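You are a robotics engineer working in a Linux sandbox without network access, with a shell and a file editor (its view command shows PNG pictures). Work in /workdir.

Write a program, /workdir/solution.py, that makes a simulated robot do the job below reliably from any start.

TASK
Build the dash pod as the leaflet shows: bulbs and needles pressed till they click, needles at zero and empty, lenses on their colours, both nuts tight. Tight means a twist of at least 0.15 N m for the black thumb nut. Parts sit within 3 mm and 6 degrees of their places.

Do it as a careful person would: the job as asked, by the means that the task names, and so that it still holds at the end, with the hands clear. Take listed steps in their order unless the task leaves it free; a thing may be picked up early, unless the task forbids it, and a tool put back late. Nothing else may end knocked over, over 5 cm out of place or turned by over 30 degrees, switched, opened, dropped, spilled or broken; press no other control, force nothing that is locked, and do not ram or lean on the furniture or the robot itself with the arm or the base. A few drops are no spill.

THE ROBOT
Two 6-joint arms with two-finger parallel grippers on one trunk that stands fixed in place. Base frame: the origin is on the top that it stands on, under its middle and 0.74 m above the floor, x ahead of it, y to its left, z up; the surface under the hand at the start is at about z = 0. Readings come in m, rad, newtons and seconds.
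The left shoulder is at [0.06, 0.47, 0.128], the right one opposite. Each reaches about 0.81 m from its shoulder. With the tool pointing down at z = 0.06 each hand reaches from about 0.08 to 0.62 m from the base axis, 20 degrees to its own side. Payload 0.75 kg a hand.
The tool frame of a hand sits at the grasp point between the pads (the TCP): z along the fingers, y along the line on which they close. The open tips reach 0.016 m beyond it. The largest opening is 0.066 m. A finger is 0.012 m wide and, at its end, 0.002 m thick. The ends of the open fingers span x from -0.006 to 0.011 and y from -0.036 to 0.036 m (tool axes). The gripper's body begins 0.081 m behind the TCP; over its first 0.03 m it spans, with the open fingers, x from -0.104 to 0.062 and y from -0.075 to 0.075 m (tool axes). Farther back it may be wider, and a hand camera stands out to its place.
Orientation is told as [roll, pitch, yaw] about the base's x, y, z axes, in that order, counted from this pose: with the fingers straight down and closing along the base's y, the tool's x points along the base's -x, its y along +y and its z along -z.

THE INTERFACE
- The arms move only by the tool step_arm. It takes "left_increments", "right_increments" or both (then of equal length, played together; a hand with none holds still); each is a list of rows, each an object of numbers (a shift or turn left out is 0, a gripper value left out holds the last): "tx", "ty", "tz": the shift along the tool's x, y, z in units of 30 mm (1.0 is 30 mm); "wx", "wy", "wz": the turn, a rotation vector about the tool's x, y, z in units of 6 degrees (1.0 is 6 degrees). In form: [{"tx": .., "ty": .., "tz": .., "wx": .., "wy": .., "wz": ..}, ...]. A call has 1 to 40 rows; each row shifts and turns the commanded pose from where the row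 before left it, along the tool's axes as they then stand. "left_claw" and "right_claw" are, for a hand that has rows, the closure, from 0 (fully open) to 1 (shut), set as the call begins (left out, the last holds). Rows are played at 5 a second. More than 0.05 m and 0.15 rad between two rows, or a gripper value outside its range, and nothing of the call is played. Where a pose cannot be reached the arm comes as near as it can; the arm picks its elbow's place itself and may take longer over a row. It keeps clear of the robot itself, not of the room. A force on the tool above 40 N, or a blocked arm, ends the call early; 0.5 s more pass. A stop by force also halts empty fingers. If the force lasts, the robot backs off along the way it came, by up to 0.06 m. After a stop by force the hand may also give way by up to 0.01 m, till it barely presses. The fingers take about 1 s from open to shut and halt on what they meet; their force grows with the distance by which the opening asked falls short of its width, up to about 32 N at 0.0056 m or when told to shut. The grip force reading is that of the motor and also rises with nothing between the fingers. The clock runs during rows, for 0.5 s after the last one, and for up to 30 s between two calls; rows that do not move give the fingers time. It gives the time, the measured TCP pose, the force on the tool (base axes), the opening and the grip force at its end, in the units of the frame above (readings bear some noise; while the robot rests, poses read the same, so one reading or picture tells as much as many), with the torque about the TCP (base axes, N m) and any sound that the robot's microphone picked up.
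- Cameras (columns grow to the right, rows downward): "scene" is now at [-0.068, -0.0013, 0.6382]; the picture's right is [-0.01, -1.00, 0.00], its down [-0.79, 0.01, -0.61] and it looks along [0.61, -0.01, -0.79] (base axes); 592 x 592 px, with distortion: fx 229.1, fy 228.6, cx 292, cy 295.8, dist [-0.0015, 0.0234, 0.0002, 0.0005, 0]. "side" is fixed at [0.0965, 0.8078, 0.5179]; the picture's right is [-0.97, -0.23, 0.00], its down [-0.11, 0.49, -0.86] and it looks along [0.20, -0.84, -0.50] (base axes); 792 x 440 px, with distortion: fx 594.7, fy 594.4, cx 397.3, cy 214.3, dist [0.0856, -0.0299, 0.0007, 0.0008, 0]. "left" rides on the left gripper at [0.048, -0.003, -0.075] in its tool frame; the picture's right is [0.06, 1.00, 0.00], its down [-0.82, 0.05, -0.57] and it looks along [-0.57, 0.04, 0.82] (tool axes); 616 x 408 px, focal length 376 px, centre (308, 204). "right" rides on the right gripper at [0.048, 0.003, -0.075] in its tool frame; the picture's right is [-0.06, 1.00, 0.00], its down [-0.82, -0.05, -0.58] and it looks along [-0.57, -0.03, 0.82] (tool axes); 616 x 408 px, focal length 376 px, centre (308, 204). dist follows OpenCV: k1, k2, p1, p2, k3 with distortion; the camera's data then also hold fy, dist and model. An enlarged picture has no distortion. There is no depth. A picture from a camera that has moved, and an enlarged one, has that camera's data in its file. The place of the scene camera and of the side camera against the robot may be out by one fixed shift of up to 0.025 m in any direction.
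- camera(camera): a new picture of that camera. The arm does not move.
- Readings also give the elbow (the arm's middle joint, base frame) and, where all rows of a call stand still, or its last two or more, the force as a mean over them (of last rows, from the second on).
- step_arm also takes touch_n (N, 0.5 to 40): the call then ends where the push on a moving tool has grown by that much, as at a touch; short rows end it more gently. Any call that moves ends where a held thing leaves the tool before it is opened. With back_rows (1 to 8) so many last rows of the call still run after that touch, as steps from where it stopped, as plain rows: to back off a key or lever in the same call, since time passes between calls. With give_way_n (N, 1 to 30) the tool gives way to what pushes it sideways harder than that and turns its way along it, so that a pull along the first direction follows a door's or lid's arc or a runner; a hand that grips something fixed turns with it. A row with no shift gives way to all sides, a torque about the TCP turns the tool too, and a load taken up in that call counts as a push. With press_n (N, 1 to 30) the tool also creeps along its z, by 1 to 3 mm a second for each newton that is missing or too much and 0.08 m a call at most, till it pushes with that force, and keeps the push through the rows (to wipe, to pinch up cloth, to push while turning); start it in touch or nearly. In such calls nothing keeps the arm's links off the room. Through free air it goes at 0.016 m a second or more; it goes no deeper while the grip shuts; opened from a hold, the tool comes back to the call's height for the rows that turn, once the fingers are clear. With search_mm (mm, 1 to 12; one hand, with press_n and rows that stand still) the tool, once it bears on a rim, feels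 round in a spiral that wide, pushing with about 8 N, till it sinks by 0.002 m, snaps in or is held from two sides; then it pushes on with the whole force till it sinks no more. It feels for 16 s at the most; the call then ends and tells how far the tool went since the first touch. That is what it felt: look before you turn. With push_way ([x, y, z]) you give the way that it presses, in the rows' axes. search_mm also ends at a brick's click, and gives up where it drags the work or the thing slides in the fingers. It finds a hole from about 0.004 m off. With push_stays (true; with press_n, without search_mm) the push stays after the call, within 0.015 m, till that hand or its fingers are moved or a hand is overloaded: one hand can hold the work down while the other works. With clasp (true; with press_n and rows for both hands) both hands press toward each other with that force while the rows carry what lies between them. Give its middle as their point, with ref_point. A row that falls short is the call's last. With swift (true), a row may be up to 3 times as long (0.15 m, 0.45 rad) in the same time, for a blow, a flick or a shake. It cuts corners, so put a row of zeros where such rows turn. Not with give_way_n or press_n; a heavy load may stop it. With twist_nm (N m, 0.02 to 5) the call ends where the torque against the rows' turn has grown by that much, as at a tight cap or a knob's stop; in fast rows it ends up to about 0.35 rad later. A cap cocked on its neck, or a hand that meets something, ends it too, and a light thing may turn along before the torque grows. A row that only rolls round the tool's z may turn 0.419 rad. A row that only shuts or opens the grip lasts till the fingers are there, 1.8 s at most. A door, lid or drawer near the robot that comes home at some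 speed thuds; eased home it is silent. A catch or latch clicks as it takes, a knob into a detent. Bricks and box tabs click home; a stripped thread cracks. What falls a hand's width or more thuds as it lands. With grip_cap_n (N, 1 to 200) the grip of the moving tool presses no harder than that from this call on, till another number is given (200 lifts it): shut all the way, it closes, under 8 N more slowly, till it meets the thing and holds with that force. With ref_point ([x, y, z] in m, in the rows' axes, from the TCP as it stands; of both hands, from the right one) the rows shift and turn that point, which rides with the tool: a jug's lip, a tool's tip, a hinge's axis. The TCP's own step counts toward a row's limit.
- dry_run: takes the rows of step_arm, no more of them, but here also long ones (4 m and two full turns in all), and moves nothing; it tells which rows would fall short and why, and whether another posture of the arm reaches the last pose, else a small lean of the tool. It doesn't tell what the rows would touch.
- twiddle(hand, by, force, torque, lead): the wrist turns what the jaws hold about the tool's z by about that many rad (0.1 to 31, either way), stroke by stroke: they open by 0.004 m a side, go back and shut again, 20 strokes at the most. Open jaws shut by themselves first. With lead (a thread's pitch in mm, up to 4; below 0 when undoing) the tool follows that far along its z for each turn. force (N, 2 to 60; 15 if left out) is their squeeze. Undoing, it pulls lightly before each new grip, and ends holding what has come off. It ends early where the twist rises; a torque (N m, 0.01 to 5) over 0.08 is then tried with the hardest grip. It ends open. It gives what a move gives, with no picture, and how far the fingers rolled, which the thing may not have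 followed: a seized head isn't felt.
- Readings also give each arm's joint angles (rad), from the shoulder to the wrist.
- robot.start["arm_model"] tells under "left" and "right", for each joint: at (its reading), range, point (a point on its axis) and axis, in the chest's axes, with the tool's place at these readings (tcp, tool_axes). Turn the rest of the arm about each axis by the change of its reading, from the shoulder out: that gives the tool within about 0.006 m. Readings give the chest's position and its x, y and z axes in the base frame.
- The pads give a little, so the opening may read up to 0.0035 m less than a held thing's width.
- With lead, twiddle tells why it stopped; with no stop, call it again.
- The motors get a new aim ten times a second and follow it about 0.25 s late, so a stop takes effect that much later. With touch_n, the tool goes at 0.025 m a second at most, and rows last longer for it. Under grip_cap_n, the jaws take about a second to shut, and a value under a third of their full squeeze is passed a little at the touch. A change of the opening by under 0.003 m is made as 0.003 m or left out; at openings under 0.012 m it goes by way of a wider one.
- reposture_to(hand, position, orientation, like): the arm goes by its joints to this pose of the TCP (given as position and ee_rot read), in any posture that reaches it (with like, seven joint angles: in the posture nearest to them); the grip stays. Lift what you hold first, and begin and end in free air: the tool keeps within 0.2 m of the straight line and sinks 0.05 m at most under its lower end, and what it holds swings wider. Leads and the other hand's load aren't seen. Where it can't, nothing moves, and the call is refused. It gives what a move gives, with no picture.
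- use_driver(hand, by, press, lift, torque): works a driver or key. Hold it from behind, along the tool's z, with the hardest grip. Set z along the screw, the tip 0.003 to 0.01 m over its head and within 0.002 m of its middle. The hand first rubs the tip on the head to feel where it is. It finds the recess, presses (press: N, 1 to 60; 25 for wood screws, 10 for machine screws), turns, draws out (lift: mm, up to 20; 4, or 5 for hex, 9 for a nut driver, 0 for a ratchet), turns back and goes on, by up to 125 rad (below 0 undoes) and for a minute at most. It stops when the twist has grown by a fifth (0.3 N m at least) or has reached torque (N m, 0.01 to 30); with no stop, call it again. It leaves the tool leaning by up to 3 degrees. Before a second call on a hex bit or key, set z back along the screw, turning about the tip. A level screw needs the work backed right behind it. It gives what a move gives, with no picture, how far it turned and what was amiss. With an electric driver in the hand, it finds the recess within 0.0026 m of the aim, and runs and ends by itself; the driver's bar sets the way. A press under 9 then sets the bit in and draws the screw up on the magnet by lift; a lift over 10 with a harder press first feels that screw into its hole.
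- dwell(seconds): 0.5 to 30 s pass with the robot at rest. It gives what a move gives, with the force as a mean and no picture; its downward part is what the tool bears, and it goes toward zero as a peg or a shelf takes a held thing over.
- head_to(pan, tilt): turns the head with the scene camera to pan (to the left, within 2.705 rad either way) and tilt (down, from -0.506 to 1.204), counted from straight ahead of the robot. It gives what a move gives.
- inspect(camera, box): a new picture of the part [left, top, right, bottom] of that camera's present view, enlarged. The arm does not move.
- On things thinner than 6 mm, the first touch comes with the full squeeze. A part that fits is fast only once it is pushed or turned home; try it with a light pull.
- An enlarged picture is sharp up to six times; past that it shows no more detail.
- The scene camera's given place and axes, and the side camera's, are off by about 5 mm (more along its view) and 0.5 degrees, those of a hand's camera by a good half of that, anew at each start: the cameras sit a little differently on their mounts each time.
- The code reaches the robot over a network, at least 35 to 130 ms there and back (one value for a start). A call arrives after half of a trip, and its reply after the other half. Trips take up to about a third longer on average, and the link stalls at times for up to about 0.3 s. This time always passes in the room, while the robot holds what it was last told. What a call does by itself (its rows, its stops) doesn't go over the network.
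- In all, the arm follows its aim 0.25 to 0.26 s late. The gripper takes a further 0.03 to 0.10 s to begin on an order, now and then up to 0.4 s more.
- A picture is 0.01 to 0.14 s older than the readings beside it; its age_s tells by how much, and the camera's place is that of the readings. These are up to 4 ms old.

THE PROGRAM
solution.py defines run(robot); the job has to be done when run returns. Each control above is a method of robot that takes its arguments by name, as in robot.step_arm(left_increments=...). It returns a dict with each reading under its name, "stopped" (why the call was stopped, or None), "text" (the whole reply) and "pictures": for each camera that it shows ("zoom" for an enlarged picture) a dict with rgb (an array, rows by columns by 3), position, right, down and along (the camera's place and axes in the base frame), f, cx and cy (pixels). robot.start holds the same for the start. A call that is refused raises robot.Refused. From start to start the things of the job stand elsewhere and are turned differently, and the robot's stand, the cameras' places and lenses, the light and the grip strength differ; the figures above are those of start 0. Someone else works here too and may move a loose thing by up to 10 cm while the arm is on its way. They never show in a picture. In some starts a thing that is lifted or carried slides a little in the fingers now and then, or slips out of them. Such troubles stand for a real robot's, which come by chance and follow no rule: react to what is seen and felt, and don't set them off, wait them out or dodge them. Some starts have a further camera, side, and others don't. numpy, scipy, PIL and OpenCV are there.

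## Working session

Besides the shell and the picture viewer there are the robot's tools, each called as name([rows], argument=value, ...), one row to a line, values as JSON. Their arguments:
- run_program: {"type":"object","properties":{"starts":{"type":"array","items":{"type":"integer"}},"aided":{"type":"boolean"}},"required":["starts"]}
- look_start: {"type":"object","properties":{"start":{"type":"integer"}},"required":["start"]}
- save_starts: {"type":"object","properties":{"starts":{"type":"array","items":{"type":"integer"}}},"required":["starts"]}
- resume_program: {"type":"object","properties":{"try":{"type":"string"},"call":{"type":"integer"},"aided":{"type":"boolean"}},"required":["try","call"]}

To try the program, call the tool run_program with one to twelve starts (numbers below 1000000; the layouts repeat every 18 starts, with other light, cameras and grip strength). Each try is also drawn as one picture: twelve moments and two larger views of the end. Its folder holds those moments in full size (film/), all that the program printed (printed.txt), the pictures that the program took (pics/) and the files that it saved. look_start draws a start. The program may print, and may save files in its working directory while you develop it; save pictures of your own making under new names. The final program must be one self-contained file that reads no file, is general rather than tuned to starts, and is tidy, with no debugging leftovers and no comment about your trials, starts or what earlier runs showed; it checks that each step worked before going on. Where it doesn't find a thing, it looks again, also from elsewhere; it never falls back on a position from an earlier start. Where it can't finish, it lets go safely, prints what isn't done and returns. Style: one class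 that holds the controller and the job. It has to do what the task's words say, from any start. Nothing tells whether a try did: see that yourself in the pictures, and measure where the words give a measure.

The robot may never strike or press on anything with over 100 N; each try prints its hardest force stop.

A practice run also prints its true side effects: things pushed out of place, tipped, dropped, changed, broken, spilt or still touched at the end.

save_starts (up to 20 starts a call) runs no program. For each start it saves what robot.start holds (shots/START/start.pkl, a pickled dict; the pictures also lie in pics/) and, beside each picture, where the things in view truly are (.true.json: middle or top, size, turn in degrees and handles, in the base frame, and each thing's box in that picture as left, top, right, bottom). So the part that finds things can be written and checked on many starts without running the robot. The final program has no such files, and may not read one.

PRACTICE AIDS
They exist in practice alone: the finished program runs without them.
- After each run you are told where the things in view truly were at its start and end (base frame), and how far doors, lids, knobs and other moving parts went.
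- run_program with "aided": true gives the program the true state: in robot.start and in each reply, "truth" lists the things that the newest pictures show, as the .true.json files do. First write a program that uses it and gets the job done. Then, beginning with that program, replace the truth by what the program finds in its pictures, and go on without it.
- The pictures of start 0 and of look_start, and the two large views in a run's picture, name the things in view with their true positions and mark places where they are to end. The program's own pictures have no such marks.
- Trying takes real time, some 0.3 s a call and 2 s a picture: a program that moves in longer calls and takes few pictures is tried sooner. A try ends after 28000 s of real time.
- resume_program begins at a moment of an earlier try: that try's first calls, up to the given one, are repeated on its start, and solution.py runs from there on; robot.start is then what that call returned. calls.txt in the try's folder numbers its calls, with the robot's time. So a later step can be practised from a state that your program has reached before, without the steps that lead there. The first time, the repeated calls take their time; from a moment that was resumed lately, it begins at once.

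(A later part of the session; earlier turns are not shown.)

```bash
cd /workdir && cat src/30_view.py src/35_room.py src/36_grasp.py
```

```text
# ---------------------------------------------------------------- pictures

# Corners of a finger in the tool frame, y counted from its pad outward.
FINGER = np.array([(8.4, -0.1, 15.9), (-1.7, -0.1, 15.9), (8.4, 1.55, 15.9), (-1.7, 1.55, 15.9),
                   (16.2, 4.0, -25), (-16.1, 4.0, -25), (16.2, 20.5, -25), (-16.1, 20.5, -25),
                   (28.0, 6.0, -45), (-25.0, 6.0, -45), (28.0, 26.0, -45), (-25.0, 26.0, -45),
                   (28.0, 6.0, -62), (-28.0, 6.0, -62), (28.0, 26.0, -62), (-28.0, 26.0, -62)])


def on_fingers(points, width):
    """Points given from a pad outward, on each of the two fingers."""
    return [(points + (0, width / 2, 0)) * (1, way, 1) for way in (1, -1)]


def finger_edges(width):
    """The edges by which the dark fingers stand out in the picture of their own hand's camera."""
    near, far, outer = FINGER[:3]
    lines = np.array([(outer + 0.55 * (FINGER[6] - outer), outer + 0.03 * (FINGER[6] - outer)),
                      (near + 0.1 * (far - near), near + 0.9 * (far - near)),
                      (far + 0.03 * (FINGER[5] - far), far + 0.7 * (FINGER[5] - far))])
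    return np.vstack([edge_points(line, None, contrast, 0.7)
                      for finger, contrast in zip(on_fingers(lines, width), (-1, 1)) for line in finger])


def given_pose(picture):
    axes = np.array([picture['right'], picture['down'], picture['along']]).T
    return frame(Rotation.from_matrix(axes).as_matrix(), np.array(picture['position']) * 1000)


def make_view(picture, pose, white=None):
    image = cv2.GaussianBlur(np.asarray(picture['rgb'], np.float32), (0, 0), 0.7)
    return Record(image=image, pose=pose, f=picture['f'], centre=np.array([picture['cx'], picture['cy']]) - 0.5,
                  covered=np.zeros(image.shape[:2], np.uint8), white=white)


def project(view, points):
    local = (points - view.pose[:3, 3]) @ view.pose[:3, :3]
    return view.centre + view.f * local[..., :2] / np.maximum(local[..., 2:], 1.0)


def cover_up(view, points, margin):
    """Marks the part of a view that is hidden by the solid with these corners."""
    hull = cv2.convexHull(np.clip(project(view, points), -9000, 9000).astype(np.int32))
    cv2.fillConvexPoly(view.covered, hull, 1)
    cv2.polylines(view.covered, [hull], True, 1, max(1, int(2 * margin)))


def sample(image, pixels):
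    flat = pixels.reshape(-1, 2).astype(np.float32)
    padded = np.vstack([flat, np.zeros((-len(flat) % 256, 2), np.float32)]).reshape(-1, 256, 2)
    values = cv2.remap(image, padded, None, cv2.INTER_LINEAR, borderMode=cv2.BORDER_REPLICATE)
    return values.reshape(-1, *image.shape[2:])[:len(flat)].reshape(pixels.shape[:-1] + image.shape[2:])


def in_picture(view, points):
    pixels, size = project(view, points), np.array(view.covered.shape[::-1])
    cell = np.clip(pixels, 0, size - 1).astype(np.int32)
    return np.all((pixels > 4) & (pixels < size - 5), -1) & (view.covered[cell[..., 1], cell[..., 0]] == 0)


def unhidden(view, points, heights):
    """Whether nothing on the height map stands between points and the camera."""
    rise = np.r_[np.arange(1.5, 20, 0.8), np.arange(20, 76, 2.0)]
    ray = view.pose[:3, 3] - points
    share = np.minimum(rise / np.maximum(ray[:, 2:], 1.0), 1.0)
    track = points[:, None] + ray[:, None] * share[..., None]
    return np.all(height_at(heights, track) < track[..., 2], 1)


def find_edges(view, edges, reach):
    """For points of a model: the nearby edge in the picture, its normal, and how clear it is."""
    pixels = project(view, edges[:, :3])
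    along = unit(project(view, edges[:, :3] + 0.1 * edges[:, 3:6]) - pixels)
    normal = np.c_[along[:, 1], -along[:, 0]]
    steps = np.arange(-reach - 1.5, reach + 1.6, 0.5)
    track = pixels[:, None] + normal[:, None] * steps[:, None]
    profile = sum(sample(view.image, track + k * along[:, None]) for k in (-1, 0, 1)) / 3
    slope = profile[:, 2:] - profile[:, :-2]
    strength = np.sqrt((slope ** 2).mean(2)) * (edges[:, 6:] * slope.sum(2) >= 0)
    before, here, after, steps = strength[:, :-2], strength[:, 1:-1], strength[:, 2:], steps[2:-2]
    score = ((here >= before) & (here > after)) * np.minimum(here, 12 + reach ** 2 / 8) * np.exp(-0.5 * (steps / (0.8 * reach)) ** 2)
    best = np.arange(len(edges)), score.argmax(1)
    peak = np.clip(0.5 * (before[best] - after[best]) / (before[best] - 2 * here[best] + after[best] - 1e-6), -1, 1)
    found = pixels + normal * (steps[best[1]] + 0.5 * peak)[:, None]
    return found, normal, np.clip((here[best] - 2.5) / 8, 0, 1) * (score[best] > 0)


def pixel_terms(view, points, normal, pivot):
    """How far points go along their normals in the picture when they are nudged about a pivot."""
    local = (points - view.pose[:3, 3]) @ view.pose[:3, :3]
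    slope = np.c_[normal, -(normal * local[:, :2]).sum(1) / local[:, 2]] * view.f / local[:, 2:] @ view.pose[:3, :3].T
    return np.c_[slope, np.cross(points - pivot, slope)]


def fit_camera(view, edges, heights, spread, reaches):
    """Moves a view's camera till known edges lie on the picture's.

    Returns the share of the edges that were met and the information that they give on its pose.
    """
    guess, prior = view.pose, np.linalg.inv(spread)
    for reach in reaches:
        shown = edges[in_picture(view, edges[:, :3])]
        shown = shown if heights is None else shown[unhidden(view, shown[:, :3], heights)]
        if len(shown) < 20:
            view.pose = guess
            return 0.0, None
        found, normal, clear = find_edges(view, shown, reach)
        for _ in range(3):
            miss = ((found - project(view, shown[:, :3])) * normal).sum(1)
            weight = clear / (1 + (miss / (0.25 * reach)) ** 2) ** 2
            terms = -pixel_terms(view, shown[:, :3], normal, view.pose[:3, 3])
            information = terms.T @ (terms * weight[:, None])
            pull = terms.T @ (weight * miss) + prior @ gap(view.pose, guess)
            view.pose = nudge(view.pose, np.linalg.solve(information + prior, pull))
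    return float((clear * (np.abs(miss) < 0.4 * reach)).mean()), information


def search_bench(view, reach, turn):
    """The shift and turn of the bench, from where a view expects it, that fits the picture best."""
    cell, span = 2.0, int(reach / 2.0)
    edges = BENCH_EDGES[(BENCH_EDGES[:, 6] != 0) & (np.abs(BENCH_EDGES[:, 1]) < 140)]
    x, y = np.meshgrid(*[np.arange(-span - 110, span + 111) * cell] * 2, indexing='ij')
    plane = np.stack([x, y, np.full(x.shape, WALL_TOP)], -1)
    blurred = cv2.GaussianBlur(view.image.mean(2), (0, 0), 0.4 * cell * view.f / np.linalg.norm(view.pose[:3, 3]))
    slopes = np.array(np.gradient(sample(blurred, project(view, plane))))
    slopes = (slopes / (np.linalg.norm(slopes, axis=0) + 5) * in_picture(view, plane)).astype(np.float32)
    windows = np.lib.stride_tricks.sliding_window_view(slopes, (2 * span + 1,) * 2, axis=(1, 2))
    eye, best = view.pose[:3, 3], (-np.inf, None)
    for angle in np.arange(-turn, turn + 1e-6, 0.025):
        for scale in (0.94, 0.97, 1.0, 1.03, 1.06):
            points = carry(spin('z', angle), edges[:, :3])
            points = eye + (points - eye) * (eye[2] - WALL_TOP) / (eye[2] - points[:, 2:])
            cells = np.clip(np.rint(points[:, :2] * scale / cell).astype(int) + 110, 0, 220)
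            normals = (carry(spin('z', angle + np.pi / 2), unit(edges[:, 3:6])) * edges[:, 6:]).astype(np.float32)
            score = sum(normal[0] * windows[0, i, j] + normal[1] * windows[1, i, j]
                        for normal, (i, j) in zip(normals, cells))
            if score.max() > best[0]:
                place = np.r_[(np.array(np.unravel_index(score.argmax(), score.shape)) - span) * cell, WALL_TOP]
                best = score.max(), shift(*eye + (place - eye) / scale) @ shift(z=-WALL_TOP) @ spin('z', angle)
    return best[1]


# ---------------------------------------------------------------- room for the hand

MARGINS = (1, 2, 3, 5, 8, 12)


def box_skin(low, high, spacing):
    """Points over the surface of a box."""
    axes = [np.linspace(a, b, int(np.ceil((b - a) / spacing)) + 1) for a, b in zip(low, high)]
    grid = np.stack(np.meshgrid(*axes), -1).reshape(-1, 3)
    return grid[np.any((grid == low) | (grid == high), 1)]


def finger_skin(levels, spacing):
    """Points round a finger at these distances along it."""
    corners, rings = FINGER.reshape(-1, 4, 3)[::-1], []
    for z in levels:
        x1, y0, x0, y1 = [np.interp(z, corners[:, 0, 2], corners[:, i, j]) for i, j in ((0, 0), (0, 1), (3, 0), (3, 1))]
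        skin = box_skin((x0, y0, z), (x1, y1, z), spacing)
        rings.append(skin[np.any((skin[:, :2] == (x0, y0)) | (skin[:, :2] == (x1, y1)), 1)])
    return np.vstack(rings)


FINGER_END = finger_skin([15.9, 13, 10, 6, 2, -3, -8, -14, -20, -27], 5.0)
FINGER_ROOT = finger_skin([-36, -46, -62, -80], 18.0)
HAND_BODY = [box_skin((-34, -75, -112), (34, 75, -81), 20), box_skin((34, -14, -95), (62, 14, -70), 28),
             box_skin((-104, -26, -140), (-34, 26, -92), 20), box_skin((-34, -30, -235), (34, 30, -112), 34)]


def widen(heights):
    """The height map with everything on it grown sideways by each of the margins."""
    kernels = [np.ones((3, 3), np.uint8), cv2.getStructuringElement(cv2.MORPH_CROSS, (3, 3))]
    grown = {}
    for margin in range(1, MARGINS[-1] + 1):
        heights = cv2.dilate(heights, kernels[margin % 2])
        if margin in MARGINS:
            grown[margin] = heights
    return grown


def headroom(heights, tools, points):
    """How high the lowest of these points of a tool stays over a height map."""
    points = carry(tools.astype(np.float32), points.astype(np.float32))
    return (points[..., 2] - height_at(heights, points)).min(-1)


def bulk(width):
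    return np.vstack(HAND_BODY + on_fingers(FINGER_ROOT, width))


def room(grown, tools, width):
    """The margin (mm) that a hand keeps from all things at each of these poses; 0 where it has none."""
    margins = np.zeros(len(tools))
    fingers = np.vstack(on_fingers(FINGER_END, width))
    alive = np.flatnonzero(headroom(grown[1], tools, fingers) > 0.5)
    alive = alive[headroom(grown[8], tools[alive], bulk(width)) > 4]
    for margin in MARGINS[:-1]:
        alive = alive[headroom(grown[margin], tools[alive], fingers) > 0.5]
        margins[alive] = margin
    return margins


def berth(side, q, width):
    """How far a hand stays outside the space that the robot keeps free round its shoulder and its foot."""
    tools, gaps = forward(side, q).astype(np.float32), []
    for points, radius, top in ((bulk(width), 88, 250), (np.vstack(on_fingers(FINGER_END[::3], width)), 110, 60)):
        x, y, z = np.moveaxis(carry(tools, np.float32(points)), -1, 0)
        gaps.append(np.maximum(np.hypot(x - 60, y - 470 * side) - radius, z - top).min(-1))
    return np.minimum(*gaps)


def aloft(grown, tools, width, load=np.zeros((0, 3))):
    """How high a hand and its load stay over everything near them."""
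    points = np.vstack([bulk(width), *on_fingers(FINGER_END[::3], width), load])
    return headroom(grown[12], tools, points)


# ---------------------------------------------------------------- grasps

TIP, PAD_MIDDLE, PLAY, RAKE, BUMP = 15.9, 3.4, 3.0, 18.0, 25.0
TURNS = np.radians(np.arange(0, 360, 15))
FINE_TURNS = np.radians(np.arange(0, 360, 3))
LEANS = np.radians([0, 180] + [lean * way for lean in (10, 20, 30, 38, 45, 52, 70, 90, 110, 128, 142, 160) for way in (1, -1)])
LEAN_LIMITS = np.radians([-52, 39])
PROBES = np.array([(along, across, 0.0) for along, across in [(0, 0)] * 4 + [
    (1.4, 0), (-1.4, 0), (0, 1.2), (0, -1.2), (2.8, 0), (-2.8, 0), (0, 0), (4.2, 0), (-4.2, 0)]])
PAD = shift(PAD_MIDDLE, 0.0, TIP - 3)


def opening(width):
    """How wide the fingers stand before they take something this wide, and after they let it go."""
    return min(66.0, max(width + 2 * PLAY, 14.0))


def by_ends(grasps):
    """Whether the fingers close along a part's axis."""
    return np.abs(grasps[..., 2, 1]) > 0.7


def grasp_table(kind):
    """Tool poses in a part's frame, by turn about its axis and by variant, and how poorly each holds it."""
    low, high = kind.band
    heights = np.linspace(low + 2.5, high - 2.5, 3 if high - low < 15 else 4)
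    lean, height, depth = (values.ravel() for values in np.meshgrid(LEANS, heights, (1.5, 4.5), indexing='ij'))
    across = np.where((lean == 0) & (kind.name == 'nut'), 0.0, PAD_MIDDLE)
    variants = shift(z=height) @ spin('y', lean) @ DOWN @ shift(-across, 0.0, depth - TIP)
    line = carry(inverse(variants), np.linspace((0, 0, low), (0, 0, high), int(2 * (high - low))))
    back = TIP - line[..., 2]
    touch = 0.5 * ((back > 0) & (back < 12) & (np.abs(line[..., 0] - PAD_MIDDLE) < 5 + 0.2 * back)).sum(1)
    costs = np.where(touch >= 4, 12 / np.maximum(touch, 1), np.inf) + 0.1 * (4.5 - depth)
    if kind.round:
        way, across, depth = (values.ravel() for values in np.meshgrid((1, -1), (-3, 0, 3), (2.5, 4.5)))
        ends = shift(z=kind.length / 2) @ spin('x', way * np.pi / 2) @ shift(across - PAD_MIDDLE, 0.0, depth - TIP)
        variants, costs = np.vstack([variants, ends]), np.r_[costs, 3 + 0.5 * np.abs(across) - 0.4 * depth]
    grasps = shift(*kind.pivot) @ spin('z', TURNS)[:, None] @ variants
    costs = np.tile(costs, (len(TURNS), 1))
    if kind.name == 'cover':
        costs[np.abs(np.cos(TURNS)) > 0.01] = np.inf
        costs[:, np.cos(lean) < 0] = np.inf
    fingers = np.vstack([finger for width in (opening(kind.width), kind.width + 1) for finger in on_fingers(FINGER_END[::2], width)])
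    for piece in kind.pieces:
        if piece.corners[:, 0].max() > kind.width / 2 + 1 and piece.corners[:, 2].max() < 31:
            for turn in range(len(TURNS)):
                alive = np.flatnonzero(np.isfinite(costs[turn]))
                gaps = outside(piece.planes, carry(grasps[turn, alive], fingers)).min(1, initial=9.0)
                costs[turn, alive] += np.where(gaps > 1.0, 1.5 / np.maximum(gaps, 1.0), np.inf)
    return grasps, costs


def lean_of(grasps):
    """The angle, about the line on which the fingers close, between a tool and a part's axis."""
    return np.arctan2(grasps[..., 2, 0], -grasps[..., 2, 2]) * ~by_ends(grasps)


def level(kind, pose):
    """A round part's pose, turned about its own axis till its y axis lies level."""
    return pose @ spin('z', kind.round * np.arctan2(pose[2, 1], pose[2, 0]))


def turned_like(kind, pose, model):
    """A round part's pose, turned about its own axis to be as near as it can to another."""
    turn = pose[:3, :3].T @ model[:3, :3]
    return pose @ spin('z', kind.round * np.arctan2(turn[1, 0] - turn[0, 1], turn[0, 0] + turn[1, 1]))


def pinched(kind, grip):
    """How a part ends in the hand, once the fingers have squared and centred it."""
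    ends = by_ends(inverse(grip))
    middle = shift(*kind.pivot, kind.length / 2 if ends else np.mean(kind.band))
    pose = grip @ middle
    line = pose[:3, 0 if kind.name == 'cover' else 2]
    turn = np.cross(line, unit(line * ((0, 1, 0) if ends or kind.name == 'cover' else (1, 0, 1))))
    return nudge(pose, np.r_[0, -pose[1, 3], 0, turn]) @ inverse(middle)


def over_top(kind, pose, grasp):
    """How far a hand has to be drawn up from a grasp for its fingertips to be over the part."""
    skin = carry(pose, kind.skin)
    tips = carry(pose @ grasp, np.vstack(on_fingers(FINGER[:4], 0.0)))
    near = np.linalg.norm(skin[:, :2] - tips[:, :2].mean(0), axis=1) < kind.width / 2 + 8
    return max(skin[near, 2].max() + 2 - tips[:, 2].min(), 7.0)


def raised(tool, height):
    """A tool's pose drawn up by a height (or by many), along the faces of its fingers if they slant."""
    way = unit(np.array([0, 0, 1.0]) - (abs(tool[2, 1]) > 0.1) * tool[2, 1] * tool[:3, 1])
    return shift(*np.multiply.outer(way, height)) @ tool
```

```bash
cd /workdir && cat src/37_parts.py
```

```text
# ---------------------------------------------------------------- the parts

def turned(profile, x=0.0, y=0.0):
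    """Corners of a round solid with this profile of radii and heights."""
    return np.vstack([np.c_[ring(x, y, radius, 40)[:-1], np.full(40, z)] for radius, z in profile])


def outside(planes, points):
    """About how far points lie outside a convex solid."""
    return (points @ planes[:, :3].T + planes[:, 3]).max(-1)


def pierced(planes, points, rays):
    """How far along their rays points enter a convex solid, and how far along they leave it."""
    rate = rays @ planes[:, :3].T
    far = -(points @ planes[:, :3].T + planes[:, 3]) / np.where(np.abs(rate) < 1e-9, 1e-9, rate)
    return np.where(rate <= -1e-9, far, -np.inf).max(-1), np.where(rate > -1e-9, far, np.inf).min(-1)


def solid(corners, colour, spacing):
    """A convex piece: its planes, its edges with the normals on either side, and dots on its faces."""
    hull, edges = ConvexHull(corners), []
    normals = hull.equations[:, :3]
    for i, (triangle, neighbours) in enumerate(zip(hull.simplices, hull.neighbors)):
        for k, j in enumerate(neighbours):
            if i < j and normals[i] @ normals[j] < 0.9999:
                rows = edge_points(corners[np.delete(triangle, k)], None, 0, spacing)
                edges.append(np.c_[rows, np.tile(np.r_[normals[i], normals[j], normals[i] @ normals[j] < 0.8], (len(rows), 1))])
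    triangles = corners[hull.simplices]
    areas = np.cumsum(np.linalg.norm(np.cross(*np.moveaxis(triangles[:, 1:] - triangles[:, :1], 1, 0)), axis=1) / 2)
    faces = np.searchsorted(areas, np.arange(0, areas[-1], 2 * spacing ** 2))
    shares = np.random.default_rng(0).dirichlet(np.ones(3), len(faces))
    return Record(corners=corners, planes=np.unique(hull.equations.round(6), axis=0), edges=np.vstack(edges), volume=hull.volume,
                  dots=np.c_[(triangles[faces] * shares[..., None]).sum(1), normals[faces]], colour=colour)


def printed(edges, up=1):
    """Edges that lie on a part's top face, or on its bottom face."""
    return np.c_[edges[:, :6], up * edges[:, 6], np.tile((0, 0, up, 0, 0, up, 1), (len(edges), 1))]


def spot(outline, z, colour):
    """A patch of colour on a part's top face, or at a height of zero on its bottom face."""
    return Record(corners=np.c_[outline, np.full(len(outline), z)], colour=colour, up=1 if z else -1)


def attitudes(leans, count, rolls=(0,)):
    """Ways for a part to lie: with its axis at these angles to the vertical, toward so many sides."""
    return [spin('z', heading) @ spin('y', np.radians(lean)) @ spin('z', np.radians(roll))
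            for lean in leans for roll in rolls for heading in np.arange(count) * 2 * np.pi / count]


def make_kind(name, shapes, marks, spacing, **facts):
    """A kind of part, with its origin in the middle of its underside.

    width, band and pivot: how wide it is where it is pinched, between which heights, and round which axis.
    mouth and clear: how far above its seat it has to find its way in, and is clear of what it goes over.
    """
    pieces = [solid(corners, colour, spacing) for corners, colour in shapes]
    corners = np.vstack([piece.corners for piece in pieces])
    kind = Record(name=name, spacing=spacing, pieces=pieces, edges=np.vstack([piece.edges for piece in pieces] + marks),
                  skin=np.vstack([corners[::3]] + [piece.dots[::6, :3] for piece in pieces]),
                  mass=np.average([piece.corners.mean(0) for piece in pieces], 0, [piece.volume for piece in pieces]),
                  middle=(corners.min(0) + corners.max(0)) / 2, size=np.ptp(corners, axis=0).max(), length=corners[:, 2].max(),
                  **{'pivot': (0.0, 0.0), 'round': False, 'turns': False, 'clicks': False, 'clear': facts['mouth'],
                     'sway': 0.1, 'spots': [], 'even': False, **facts})
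    kind.grasps, kind.grasp_costs = grasp_table(kind)
    return kind


def bulb_kind():
    shapes = [(turned([(3, 0), (4, 1), (4, 7)]), 'metal'), (turned([(5.85, 7), (5.85, 16)]), 'white'),
              (turned([(5.75, 16), (5.75, 19), (5.07, 21.8), (3.5, 23.5), (0.3, 24.4)]), 'yellow')]
    return make_kind('bulb', shapes, [], 1.2, width=11.7, band=(7, 18), mouth=7.0, round=True, clicks=True,
                     colours=('yellow', 'white'), rests=attitudes((0, 180), 1) + attitudes((55, 90, 125), 16))


def lens_kind(colour):
    shapes = [(turned([(10.5, 0), (10.5, 28), (9, 30.5)]), colour)]
    marks = [printed(circle_points(0, 0, 0, 8.3, -1, 30), -1)]
    return make_kind(colour + ' lens', shapes, marks, 1.8, width=21.0, band=(2, 28), mouth=8.0, clear=26.0, round=True,
                     spots=[spot(ring(0, 0, 7.5), 0, 'hole')], colours=(colour,), even=True,
                     rests=attitudes((0, 180), 1) + attitudes((65, 90, 115), 16))


def gauge_kind(name, radius, colour, ticks, word):
    shapes = [(turned([(radius - 0.15, 0), (radius - 0.15, 23.2)]), colour),
              (turned([(radius - 2.1, 23.2), (radius - 2.1, 23.7)]), 'white'),
              (turned([(2, 23.7), (2, 29), (1.5, 29.5)]), 'brass'),
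              (prism(box(radius - 1, radius + 6, -3.8, 3.8), 0, 8.1), 'black')]
    marks = [printed(circle_points(0, 0, 23.7, radius - 2.1, 1, 60))]
    for tick in np.radians(ticks):
        line = carry(spin('z', tick), np.c_[box(radius - 5.2, radius - 2.6, -0.4, 0.4), np.full(5, 23.7)])
        marks += [printed(edge_points(line[i:i + 2], None, -1, 0.8)) for i in (0, 2)]
    return make_kind(name, shapes, marks, radius / 10, width=2.0 * radius, band=(1, 23), mouth=7.0, clear=12.0, turns=True,
                     spots=[spot(word, 23.7, 'print')], colours=('white',),
                     rests=attitudes((0, 180), 1) + attitudes((22, 90), 12))


def needle_kind(name, length, colour):
    blade = np.array([(5, -2.06), (length, -0.75), (length, 0.75), (5, 2.06)])
    shapes = [(turned([(6.5, 0), (6.5, 9), (5.5, 10)]), colour), (prism(blade, 2, 4.6), colour)]
    marks = [printed(circle_points(0, 0, 0, 2.3, -1, 14), -1)]
    return make_kind(name, shapes, marks, 1.0, width=13.0, band=(0, 9), mouth=6.0, clicks=True, turns=True,
                     spots=[spot(ring(0, 0, 2.0), 0, 'bore')], colours=(colour,),
                     rests=attitudes((0, 180), 60) + attitudes((90,), 16, (75, -75)))


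def nut_kind():
    shapes = [(turned([(9.4, 0), (9.4, 3)]), 'black'), (turned([(11.4, 3), (11.9, 3.6), (11.9, 13.2), (11.2, 14)]), 'black')]
    marks = [printed(circle_points(0, 0, 0, 4.35, 0, 24), -1), printed(circle_points(0, 0, 13.9, 4.35, 0, 24))]
    return make_kind('nut', shapes, marks, 1.5, width=24.0, band=(3.5, 13), mouth=2.0, round=True, sway=0.03,
                     colours=('black',), even=True, rests=attitudes((0, 180), 1) + attitudes((35, 90, 145), 12))


def cover_kind():
    shapes = [(prism(pod_outline(0.3), 0, 27.2), 'black'), (prism(box(60.3, 65.7, -54.7, 54.7), 27.2, 43.7), 'black')]
    shapes += [(turned([(9.2, 0), (9.2, 27.3)], x, y), 'black') for x, y in STUDS]
    marks = [printed(circle_points(x, y, 27.3, 4.7, 0, 16)) for x, y in STUDS]
    marks += [printed(edge_points(pod_outline(3.0), 27.2, 1, 4.0))]
    return make_kind('cover', shapes, marks, 4.0, width=6.0, band=(30, 43), mouth=36.0, pivot=(63.0, 0.0), sway=0.003,
                     spots=[spot(pod_outline(4.0), 27.2, 'glass')], colours=('black',), rests=attitudes((0,), 60))


def parts_list():
    """The parts in the order of the leaflet, each with the pose in which it has to end."""
    bulb, nut = bulb_kind(), nut_kind()
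    seats = [(bulb, shift(*SOCKETS[i], SOCKET_TOP - 7)) for i in (3, 4, 2, 1, 0)]
    seats += [(lens_kind(colour), shift(*place, POD_FLOOR)) for colour, place in zip(LENS_COLOURS, SOCKETS)][::-1]
    fuel, speed = (shift(x, y, POD_FLOOR) @ spin('z', notch) for x, y, _, notch in RINGS)
    seats += [(gauge_kind('fuel gauge', 20, 'pale', (20, 160), box(-5.5, 5.5, -12, -8.3)), fuel),
              (gauge_kind('speedometer', 30, 'brass', range(-225, 46, 45), box(-8.5, 8.5, 12.7, 18.6)), speed),
              (needle_kind('short needle', 16, 'orange'), fuel @ shift(z=24.0) @ spin('z', np.radians(160))),
              (needle_kind('long needle', 26, 'red'), speed @ shift(z=24.0) @ spin('z', np.radians(45))),
              (cover_kind(), shift(z=WALL_TOP))]
    seats += [(nut, shift(x, y, EAR_TOP)) for x, y in STUDS]
    return [Record(kind=kind, seat=seat, pose=None, grip=None, width=kind.width, done=False, clicked=False) for kind, seat in seats]


def paint_part(heights, kind, pose):
    """Raises a height map to the top of a part."""
    for piece in kind.pieces:
        corners = carry(pose, piece.corners)
        low = np.clip(np.floor(corners[:, :2].min(0) - MAP_CORNER).astype(int), 0, MAP_SHAPE)
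        high = np.clip(np.ceil(corners[:, :2].max(0) - MAP_CORNER).astype(int) + 1, 0, MAP_SHAPE)
        cells = np.mgrid[low[0]:high[0], low[1]:high[1]].reshape(2, -1)
        floor = carry(inverse(pose), np.c_[cells.T + MAP_CORNER, np.zeros(cells.shape[1])])
        enter, leave = pierced(piece.planes - (0, 0, 0, 0.2), floor, pose[None, 2, :3])
        heights[tuple(cells)] = np.maximum(heights[tuple(cells)], np.where(enter < leave, leave, 0))


def shown_edges(view, kind, pose, heights):
    """The edges of a part that a view shows, in the bench frame."""
    edges = kind.edges
    rays = unit(carry(inverse(pose), view.pose[None, :3, 3]) - edges[:, :3])
    first, second = (rays * edges[:, 7:10]).sum(1) > 0, (rays * edges[:, 10:13]).sum(1) > 0
    shown = np.flatnonzero((first != second) | (first & (edges[:, 13] > 0)))
    for piece in kind.pieces:
        enter, leave = pierced(piece.planes + (0, 0, 0, 0.12), edges[shown, :3], rays[shown])
        shown = shown[np.maximum(enter, 0) >= leave]
    edges = np.c_[carry(pose, edges[shown, :3]), edges[shown, 3:6] @ pose[:3, :3].T, edges[shown, 6]]
    edges = edges[in_picture(view, edges[:, :3])]
    return edges if heights is None else edges[unhidden(view, edges[:, :3] + (0, 0, 1.0), heights)]


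def fit_part(views, kind, pose, heights, spread, reaches, step=np.zeros(6)):
    """Moves a part, from a step beside a pose on, till its edges lie on those of some views.

    Gives the pose, the length of edge in sight and the share of it that was met: in all, and in the last view.
    """
    to_middle = shift(*kind.middle)
    guess = pose @ to_middle
    middle, prior = nudge(guess, step), np.linalg.inv(spread)
    for reach in reaches:
        sets, met, seen = [], np.zeros(len(views)), np.full(len(views), 1e-6)
        for i, view in enumerate(views):
            edges = shown_edges(view, kind, middle @ inverse(to_middle), heights)
            pixels = max(1.5, reach * view.f / np.linalg.norm(middle[:3, 3] - view.pose[:3, 3]))
            if len(edges) >= 12:
                runs = np.linalg.norm(np.cross(edges[:, 3:6], unit(edges[:, :3] - view.pose[:3, 3])), axis=1)
                sets.append((i, carry(inverse(middle), edges[:, :3]), runs, pixels, *find_edges(view, edges, pixels)))
        for _ in range(3):
            information, pull = prior, prior @ gap(middle, guess)
            for i, local, runs, pixels, found, normal, clear in sets:
                points = carry(middle, local)
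                miss = ((found - project(views[i], points)) * normal).sum(1)
                weight = 0.6 * runs / kind.spacing * clear / (1 + (miss / (0.3 * pixels)) ** 2) ** 2
                terms = pixel_terms(views[i], points, normal, middle[:3, 3])
                information, pull = information + terms.T @ (terms * weight[:, None]), pull + terms.T @ (weight * miss)
                met[i], seen[i] = (runs * clear * (np.abs(miss) < 0.5 * pixels)).sum(), runs.sum()
            middle = nudge(middle, np.linalg.solve(information, pull))
    miss = gap(guess, middle)
    return Record(pose=middle @ inverse(to_middle), seen=seen.sum(), share=met.sum() / seen.sum(), last=met[-1] / seen[-1],
                  surprise=np.sqrt(miss @ prior @ miss))


def spread_along(axes, shifts, turns):
    """The covariance of a pose that is uncertain by so much along and about the axes of another."""
    both = np.kron(np.eye(2), axes[:3, :3])
    return both @ np.diag(np.r_[shifts, turns] ** 2) @ both.T
```

```bash
cd /workdir && cat src/38_find.py
```

```text
# ---------------------------------------------------------------- finding the parts

# Each colour has a weight, and lies within some planes in the space of log(red / green),
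# log(green / blue) and log(brightness), all counted from the colour of the pod's floor.
COLOURS = {'green': (1.0, [(-8, 0, 0, -1.6)]),
           'blue': (1.0, [(0, -10, 0, -2.2)]),
           'red': (1.0, [(11, -10, 0, -2.4), (11, 0, 1.5, -3.0)]),
           'orange': (1.0, [(10, 2, 0, -1.2), (3, 16, 4, -6.4)]),
           'yellow': (1.5, [(-28, 18, 0.7, -1.5), (10, 0, 1, 2.5), (0, 0, 5, 4.5), (-10, 0, 0, 3.2)]),
           'white': (1.0, [(-10, -20, 4, 2.5), (0, 0, 9, 4.8), (10, 10, 0, 2.2), (15, 0, 0, 3.0)]),
           'pale': (0.5, [(-4, -10, 3, 2.0), (0, 0, 8, 6.0), (10, 10, 0, 2.2)]),
           'black': (1.0, [(-2, -8, -6, -4.3)]),
           'hole': (2.0, [(0, 0, -4, -3.0)]),
           'bore': (3.0, [(0, 0, -5, -0.9)]),
           'print': (4.0, [(25, -20, 0, -0.3), (0, 0, 8, 5.0)]),
           'metal': (0.4, [(0, -10, 0, 1.5)]),
           'brass': (0.3, [(-20, 22, -2, -3.5)]),
           'glass': (0.0, [(0, 0, 0, 0)])}
SHADES = list(COLOURS)
REACHES = (3.5, 2.2, 1.4, 0.9, 0.6, 0.5)


def floor_colour(view):
    points = np.c_[ring(*RINGS[1][:2], 12.0), np.full(25, POD_FLOOR)]
    return np.median(sample(view.image, project(view, points)), 0)


def rescale(view, scale, low, size):
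    """A piece of a view, from a corner on, in another scale."""
    low, size = np.floor(low), np.array(size, int)
    span = np.rint(size / scale).astype(int)
    layers = [cv2.warpAffine(layer, np.c_[np.eye(2), -low], tuple(span.tolist()), flags=cv2.INTER_NEAREST, borderValue=1)
              for layer in (view.image, view.covered)]
    image, covered = (cv2.resize(layer, tuple(size.tolist()), interpolation=cv2.INTER_AREA) for layer in layers)
    scale = size / span
    return Record(image=image, covered=covered, pose=view.pose, white=view.white, f=view.f * scale.mean(),
                  centre=(view.centre - low + 0.5) * scale - 0.5)


def close_up(view, kind, point, across, size):
    """A square piece of a view round a point, in a scale in which a part is so many pixels across."""
    scale = across / kind.size * np.linalg.norm(point - view.pose[:3, 3]) / view.f
    piece = rescale(view, scale, project(view, point) - size / scale / 2, (size, size))
    piece.signs = {shape.colour: sign_of(piece, shape.colour) for shape in kind.pieces + kind.spots}
    return piece


def sign_of(view, colour):
    """How much each pixel speaks for a colour, or against it."""
    logs = np.log((view.image + 5) / (np.float32(view.white) + 5))
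    red, green, blue = np.moveaxis(logs, 2, 0)
    bright = np.maximum(np.maximum(red, green), blue)
    weight, planes = COLOURS[colour]
    inside = np.min([a * (red - green) + b * (green - blue) + c * bright + d for a, b, c, d in planes], 0)
    return weight * np.clip(inside, -1, 1) * (view.covered == 0)


def stencil(view, kind, pose, heights=None):
    """For each pixel of a view, the place in SHADES of the colour that a part shows there; -1 beside it."""
    eye = carry(inverse(pose), view.pose[None, :3, 3])[0]
    shapes = sorted(kind.pieces, key=lambda piece: -np.linalg.norm(piece.corners.mean(0) - eye))
    shapes += [patch for patch in kind.spots if (eye[2] - patch.corners[0, 2]) * patch.up > 0]
    image = np.full(view.covered.shape, -1, np.int8)
    for shape in shapes:
        corners = carry(pose, shape.corners)
        corners = corners if heights is None else corners[unhidden(view, corners + (0, 0, 1.5), heights)]
        if len(corners) > 2:
            outline = cv2.convexHull(np.rint(16 * project(view, corners)).astype(np.int32))
            cv2.fillConvexPoly(image, outline, SHADES.index(shape.colour), shift=4)
    return image


def likeness(piece, kind, pose, heights=None):
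    """How much a close-up speaks for a part at a pose, and how much it could."""
    image = np.where(piece.covered, -1, stencil(piece, kind, pose, heights))
    signs = [(sign[image == SHADES.index(colour)], COLOURS[colour][0]) for colour, sign in piece.signs.items()]
    return sum(values.sum() for values, _ in signs), sum(len(values) * weight for values, weight in signs) + 1


def sight_line(view, pixel):
    return unit(view.pose[:3, :3] @ np.r_[(pixel - view.centre) / view.f, 1])


def unrest_of(kind, poses, heights):
    """How far a part at each of these poses is from lying at rest: in the air, sunk in or about to tip."""
    skin = carry(poses, kind.skin)
    gaps = skin[..., 2] - height_at(heights, skin)
    least = gaps.min(1, keepdims=True)
    spread = (skin - carry(poses, kind.mass[None]))[..., :2] @ ring(0, 0, 1, 8).T
    tipping = -np.where((gaps < least + 1.5)[..., None], spread, -kind.size).max(1).min(1)
    return np.abs(least[:, 0]) + 0.3 * np.clip(tipping, 0, 12)


def lay_down(view, kind, pose, heights):
    """Slides a part along the line of sight to where it comes to rest."""
    middle = carry(pose, kind.middle[None])[0]
    line = middle - view.pose[:3, 3]
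    poses = shift(*np.outer(line / line[2], np.arange(4, 60 + kind.middle[2] * 2, 0.7) - middle[2])) @ pose
    return poses[unrest_of(kind, poses, heights).argmin()]


def grain(view):
    """The way of the edges in a view, as the cosine and the sine of twice their normal's angle."""
    down, right = np.gradient(cv2.GaussianBlur(np.log(view.image + 10), (0, 0), 0.7), axis=(0, 1))
    layers = [(right ** 2 - down ** 2).sum(2), 2 * (right * down).sum(2)]
    strength = np.hypot(*layers) + 0.002
    return [cv2.GaussianBlur(layer / strength * (view.covered == 0), (0, 0), 0.6) for layer in layers]


def edge_stencils(view, kind, pose):
    """What the edges of a part would add to the grain of a view."""
    edges = shown_edges(view, kind, pose, None)
    pixels = project(view, edges[:, :3])
    x, y = unit(project(view, edges[:, :3] + 0.1 * edges[:, 3:6]) - pixels).T
    layers = np.zeros((2, *view.covered.shape), np.float32)
    layers[(slice(None), *np.rint(pixels).astype(int).T[::-1])] = y ** 2 - x ** 2, -2 * x * y
    return layers / (np.hypot(*layers).sum() + 1)


def rough_poses(view, kind, point):
    """For each way in which a part may lean, the poses near a point in which it fits a view best."""
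    piece, found = close_up(view, kind, point, 32, 96), {}
    layers, blank = grain(piece), Record(**dict(vars(piece), covered=0 * piece.covered))
    area = 1.5 * (stencil(piece, kind, shift(*point - kind.middle)) >= 0).sum()
    for attitude in kind.rests:
        pose = shift(*point) @ attitude @ shift(*-kind.middle)
        image = stencil(piece, kind, pose)[22:-22, 22:-22]
        pairs = [(sign, np.float32((image == SHADES.index(colour)) / area)) for colour, sign in piece.signs.items()]
        pairs += zip(layers, edge_stencils(blank, kind, pose)[:, 22:-22, 22:-22])
        score = sum(cv2.matchTemplate(layer, pattern, cv2.TM_CCORR) for layer, pattern in pairs)
        step = np.array(np.unravel_index(score.argmax(), score.shape))[::-1] - 22
        line = sight_line(piece, project(piece, point) + step) * np.linalg.norm(point - view.pose[:3, 3])
        found.setdefault(round(attitude[2, 2], 2), []).append((score.max(), shift(*view.pose[:3, 3] + line - point) @ pose))
    found = [sorted(entries, key=lambda entry: -entry[0])[:2] for entries in found.values()]
    limit = max(0.3, 0.6 * max(entries[0][0] for entries in found))
    return [pose for entries in found for score, pose in entries if score > limit]


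def flipped(kind, pose):
    """A part's pose with its ends exchanged."""
    return pose @ shift(*kind.middle) @ spin('x', np.pi) @ shift(*-kind.middle)


def turn_to_fit(views, kind, pose):
    """Turns a gauge or a needle about its own axis till its colours are where some views show them."""
    pieces = [close_up(view, kind, pose[:3, 3], 100, 200) for view in views]
    poses = pose @ spin('z', FINE_TURNS[np.abs(wrap(FINE_TURNS)).argsort()])
    return max(poses, key=lambda turned_pose: sum(likeness(piece, kind, turned_pose)[0] for piece in pieces))


def colour_fits(views, kind, fits, heights):
    """Adds to each fit of a part how well the colours of some views agree with it."""
    for fit in fits:
        middle = carry(fit.pose, kind.middle[None])[0]
        fit.gain, most = np.sum([likeness(close_up(view, kind, middle, 70, 110), kind, fit.pose, heights) for view in views], 0)
        fit.colour = fit.gain / most
        fit.good = fit.share > 0.35 and fit.share + fit.colour > 0.85
        fit.there = min(fit.share, fit.last) > (0.2 if fit.colour > 0.5 else 0.33)
        fit.edges = (fit.share - 0.4) * fit.seen / max(other.seen for other in fits)
    return fits


def fit_near(views, kind, guess, heights, spread, doubt):
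    """The fit of a part at a guess; or else beside it, if the guess meets less than the share `doubt` of what that does."""
    def best_of(fits):
        return max(colour_fits(views, kind, fits, heights), key=lambda fit: fit.edges + 0.2 * fit.colour - 0.03 * fit.surprise)

    def fit_from(pose):
        fits = [fit_part(views, kind, pose, heights, spread / 30 + np.diag([0.12] * 3 + [0.006] * 3) ** 2, REACHES[2:])]
        if kind.turns:
            loose = spread / 30 + spread_along(pose, (0.15, 0.15, 0.15), (0.006, 0.006, 0.05))
            fits += [fit_part(views, kind, start, heights, loose, REACHES[2:]) for start in (pose, turn_to_fit(views, kind, fits[0].pose))]
            if colour_fits(views, kind, fits, heights)[2].colour < max(0.2, fits[1].colour + 0.02):
                fits.pop()
        return best_of(fits)

    steps = np.random.default_rng(0).multivariate_normal(np.zeros(6), 2 * spread, 12)
    moved = best_of([fit_part(views, kind, guess, heights, spread, REACHES, step) for step in [np.zeros(6), *steps]])
    calm, moved = fit_from(guess), fit_from(moved.pose)
    return calm if calm.share >= doubt * moved.share else moved


def seek_at(views, kind, point, heights):
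    """The best fit of a part that lies near a point in any attitude, if there is any."""
    lowered, guesses = cv2.erode(heights, np.ones((3, 3), np.uint8)), []
    reaches = np.maximum(kind.size * np.array([0.07, 0.045, 0.03, 0.015]), (2.0, 1.5, 1.0, 0.8))
    spread = spread_along(np.eye(4), kind.size * np.array([0.08, 0.08, 0.02]), (0.05, 0.05, 0.15))
    for view in views:
        poses = rough_poses(view, kind, point)
        poses += [flipped(kind, pose) for pose in poses if kind.even and abs(pose[2, 2]) < 0.1]
        poses = [lay_down(view, kind, pose, lowered) for pose in poses]
        if 'print' in [patch.colour for patch in kind.spots]:
            poses = [turn_to_fit(views, kind, fit_part(views, kind, pose, heights, spread, reaches).pose) for pose in poses]
        guesses += poses
    guesses += [shift(x, y, RACK_FLOOR) for x, y in RACK_HOLES if kind.name == 'bulb' and np.hypot(x - point[0], y - point[1]) < 20]
    for _ in range(2):
        fits = colour_fits(views, kind, [fit_part(views, kind, guess, heights, spread, reaches) for guess in guesses], heights)
        gain = max([100] + [fit.gain for fit in fits])
        fits.sort(key=lambda fit: 0.06 * unrest_of(kind, fit.pose[None], lowered)[0] - 1.6 * fit.edges - fit.gain / gain)
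        guesses = [lay_down(views[0], kind, fit.pose, lowered) for fit in fits[:3]]
    return fits[0] if fits else None


def hide_part(view, kind, pose):
    for piece in kind.pieces:
        cover_up(view, carry(pose, piece.corners), 1.2 * view.f / np.linalg.norm(pose[:3, 3] - view.pose[:3, 3]))


def in_work_area(view):
    """Which pixels of a view look at the part of the table that the hands can get at."""
    rows, columns = np.indices(view.covered.shape)
    lines = np.dstack([(np.dstack([columns, rows]) - view.centre) / view.f, np.ones(rows.shape)]) @ view.pose[:3, :3].T
    places = view.pose[:2, 3] + lines[..., :2] * (view.pose[2, 3] - 15) / np.maximum(-lines[..., 2:], 0.01)
    return np.all((places > WORK_AREA.min(0)) & (places < WORK_AREA.max(0)), -1)


def seek(view, kind, heights, count):
    """Looks through a view for up to so many parts of a kind; gives their fits, the best first."""
    scale = 8 / min(kind.size, 60) * view.pose[2, 3] / view.f
    small = rescale(view, scale, (0, 0), np.array(view.covered.shape[::-1]) * scale)
    hints = np.max([sign_of(small, colour) for colour in kind.colours], 0).clip(0) * in_work_area(small)
    width = 0.25 * kind.size * small.f / view.pose[2, 3]
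    hints, fits = cv2.GaussianBlur(hints, (0, 0), width) - cv2.GaussianBlur(hints, (0, 0), 2.5 * width), []
    view = Record(**dict(vars(view), covered=view.covered.copy()))
    for _ in range(2 * count + 3):
        pixel = np.array(np.unravel_index(hints.argmax(), hints.shape))[::-1]
        if hints.max() < 0.04 or sum(fit.share + fit.colour > 1.2 for fit in fits) >= count:
            break
        cv2.circle(hints, pixel.tolist(), int(2.2 * width), 0, -1)
        line = sight_line(small, pixel)
        point = view.pose[:3, 3] + line * (20 - view.pose[2, 3]) / min(line[2], -0.1)
        fit = seek_at([view], kind, point, heights)
        if fit and fit.good:
            fits.append(fit)
            hide_part(view, kind, fit.pose)
    return sorted(fits, key=lambda fit: -fit.share - fit.colour)[:count]


def leaflet_points(across, up):
    across, up = np.broadcast_arrays(across, up)
    return np.c_[up / LEAFLET_SLOPE, across, up]


def find_leaflet(view):
    """The pose of the middle of the leaflet's foot, found by the sheet being lighter than the table."""
    def border(inset):
        sides = [leaflet_points(way * (LEAFLET_HALF - inset), np.arange(8, 50, 4)) for way in (1, -1)]
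        return np.vstack([leaflet_points(np.linspace(-200, 200, 21), 1.5 * inset)] + sides)

    grey = cv2.GaussianBlur(view.image.mean(2), (0, 0), 3)
    x, y, turn = (axis.ravel() for axis in np.meshgrid(np.arange(140, 230, 3), np.arange(-150, 151, 3), np.arange(-0.1, 0.11, 0.025)))
    poses = (shift(x, y) @ spin('z', turn)).astype(np.float32)
    inner, outer = (sample(grey, project(view, carry(poses, border(inset)))).sum(1) for inset in (4, -4))
    return poses[(inner - outer).argmax()].astype(float)


def hide_pod(view, kind, open_pod):
    """Leaves the pod and its label out of a view, or only what has the colour of a kind of part in it."""
    solids = [prism(box(-59, 78, -113, 113), BOARD_TOP, WALL_TOP)] * (not open_pod)
    solids += [prism(box(-132, -112, -61, 61), BOARD_TOP, BOARD_TOP + 0.5)] * (not open_pod or 'white' in kind.colours)
    solids += [turned([(4.5, WALL_TOP), (4.5, STUD_TOP)], x, y) for x, y in STUDS]
    solids += [turned([(12.8, POD_FLOOR)], *place) for place, colour in zip(SOCKETS, LENS_COLOURS) if colour in kind.colours]
    solids += [turned([(8, POD_FLOOR), (8, SOCKET_TOP)], *place) for place in SOCKETS if 'black' in kind.colours]
    for corners in solids:
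        cover_up(view, corners, 1)


def hide_fixtures(view, base, leaflet):
    """Leaves out of a view what looks like a part but is none."""
    sheet = np.vstack([leaflet_points(np.array([-1, 1]) * (LEAFLET_HALF + 5), up) for up in (-6, 300)])
    for corners in [carry(leaflet, sheet)] + fixtures(base):
        cover_up(view, corners, view.f / 300)
```

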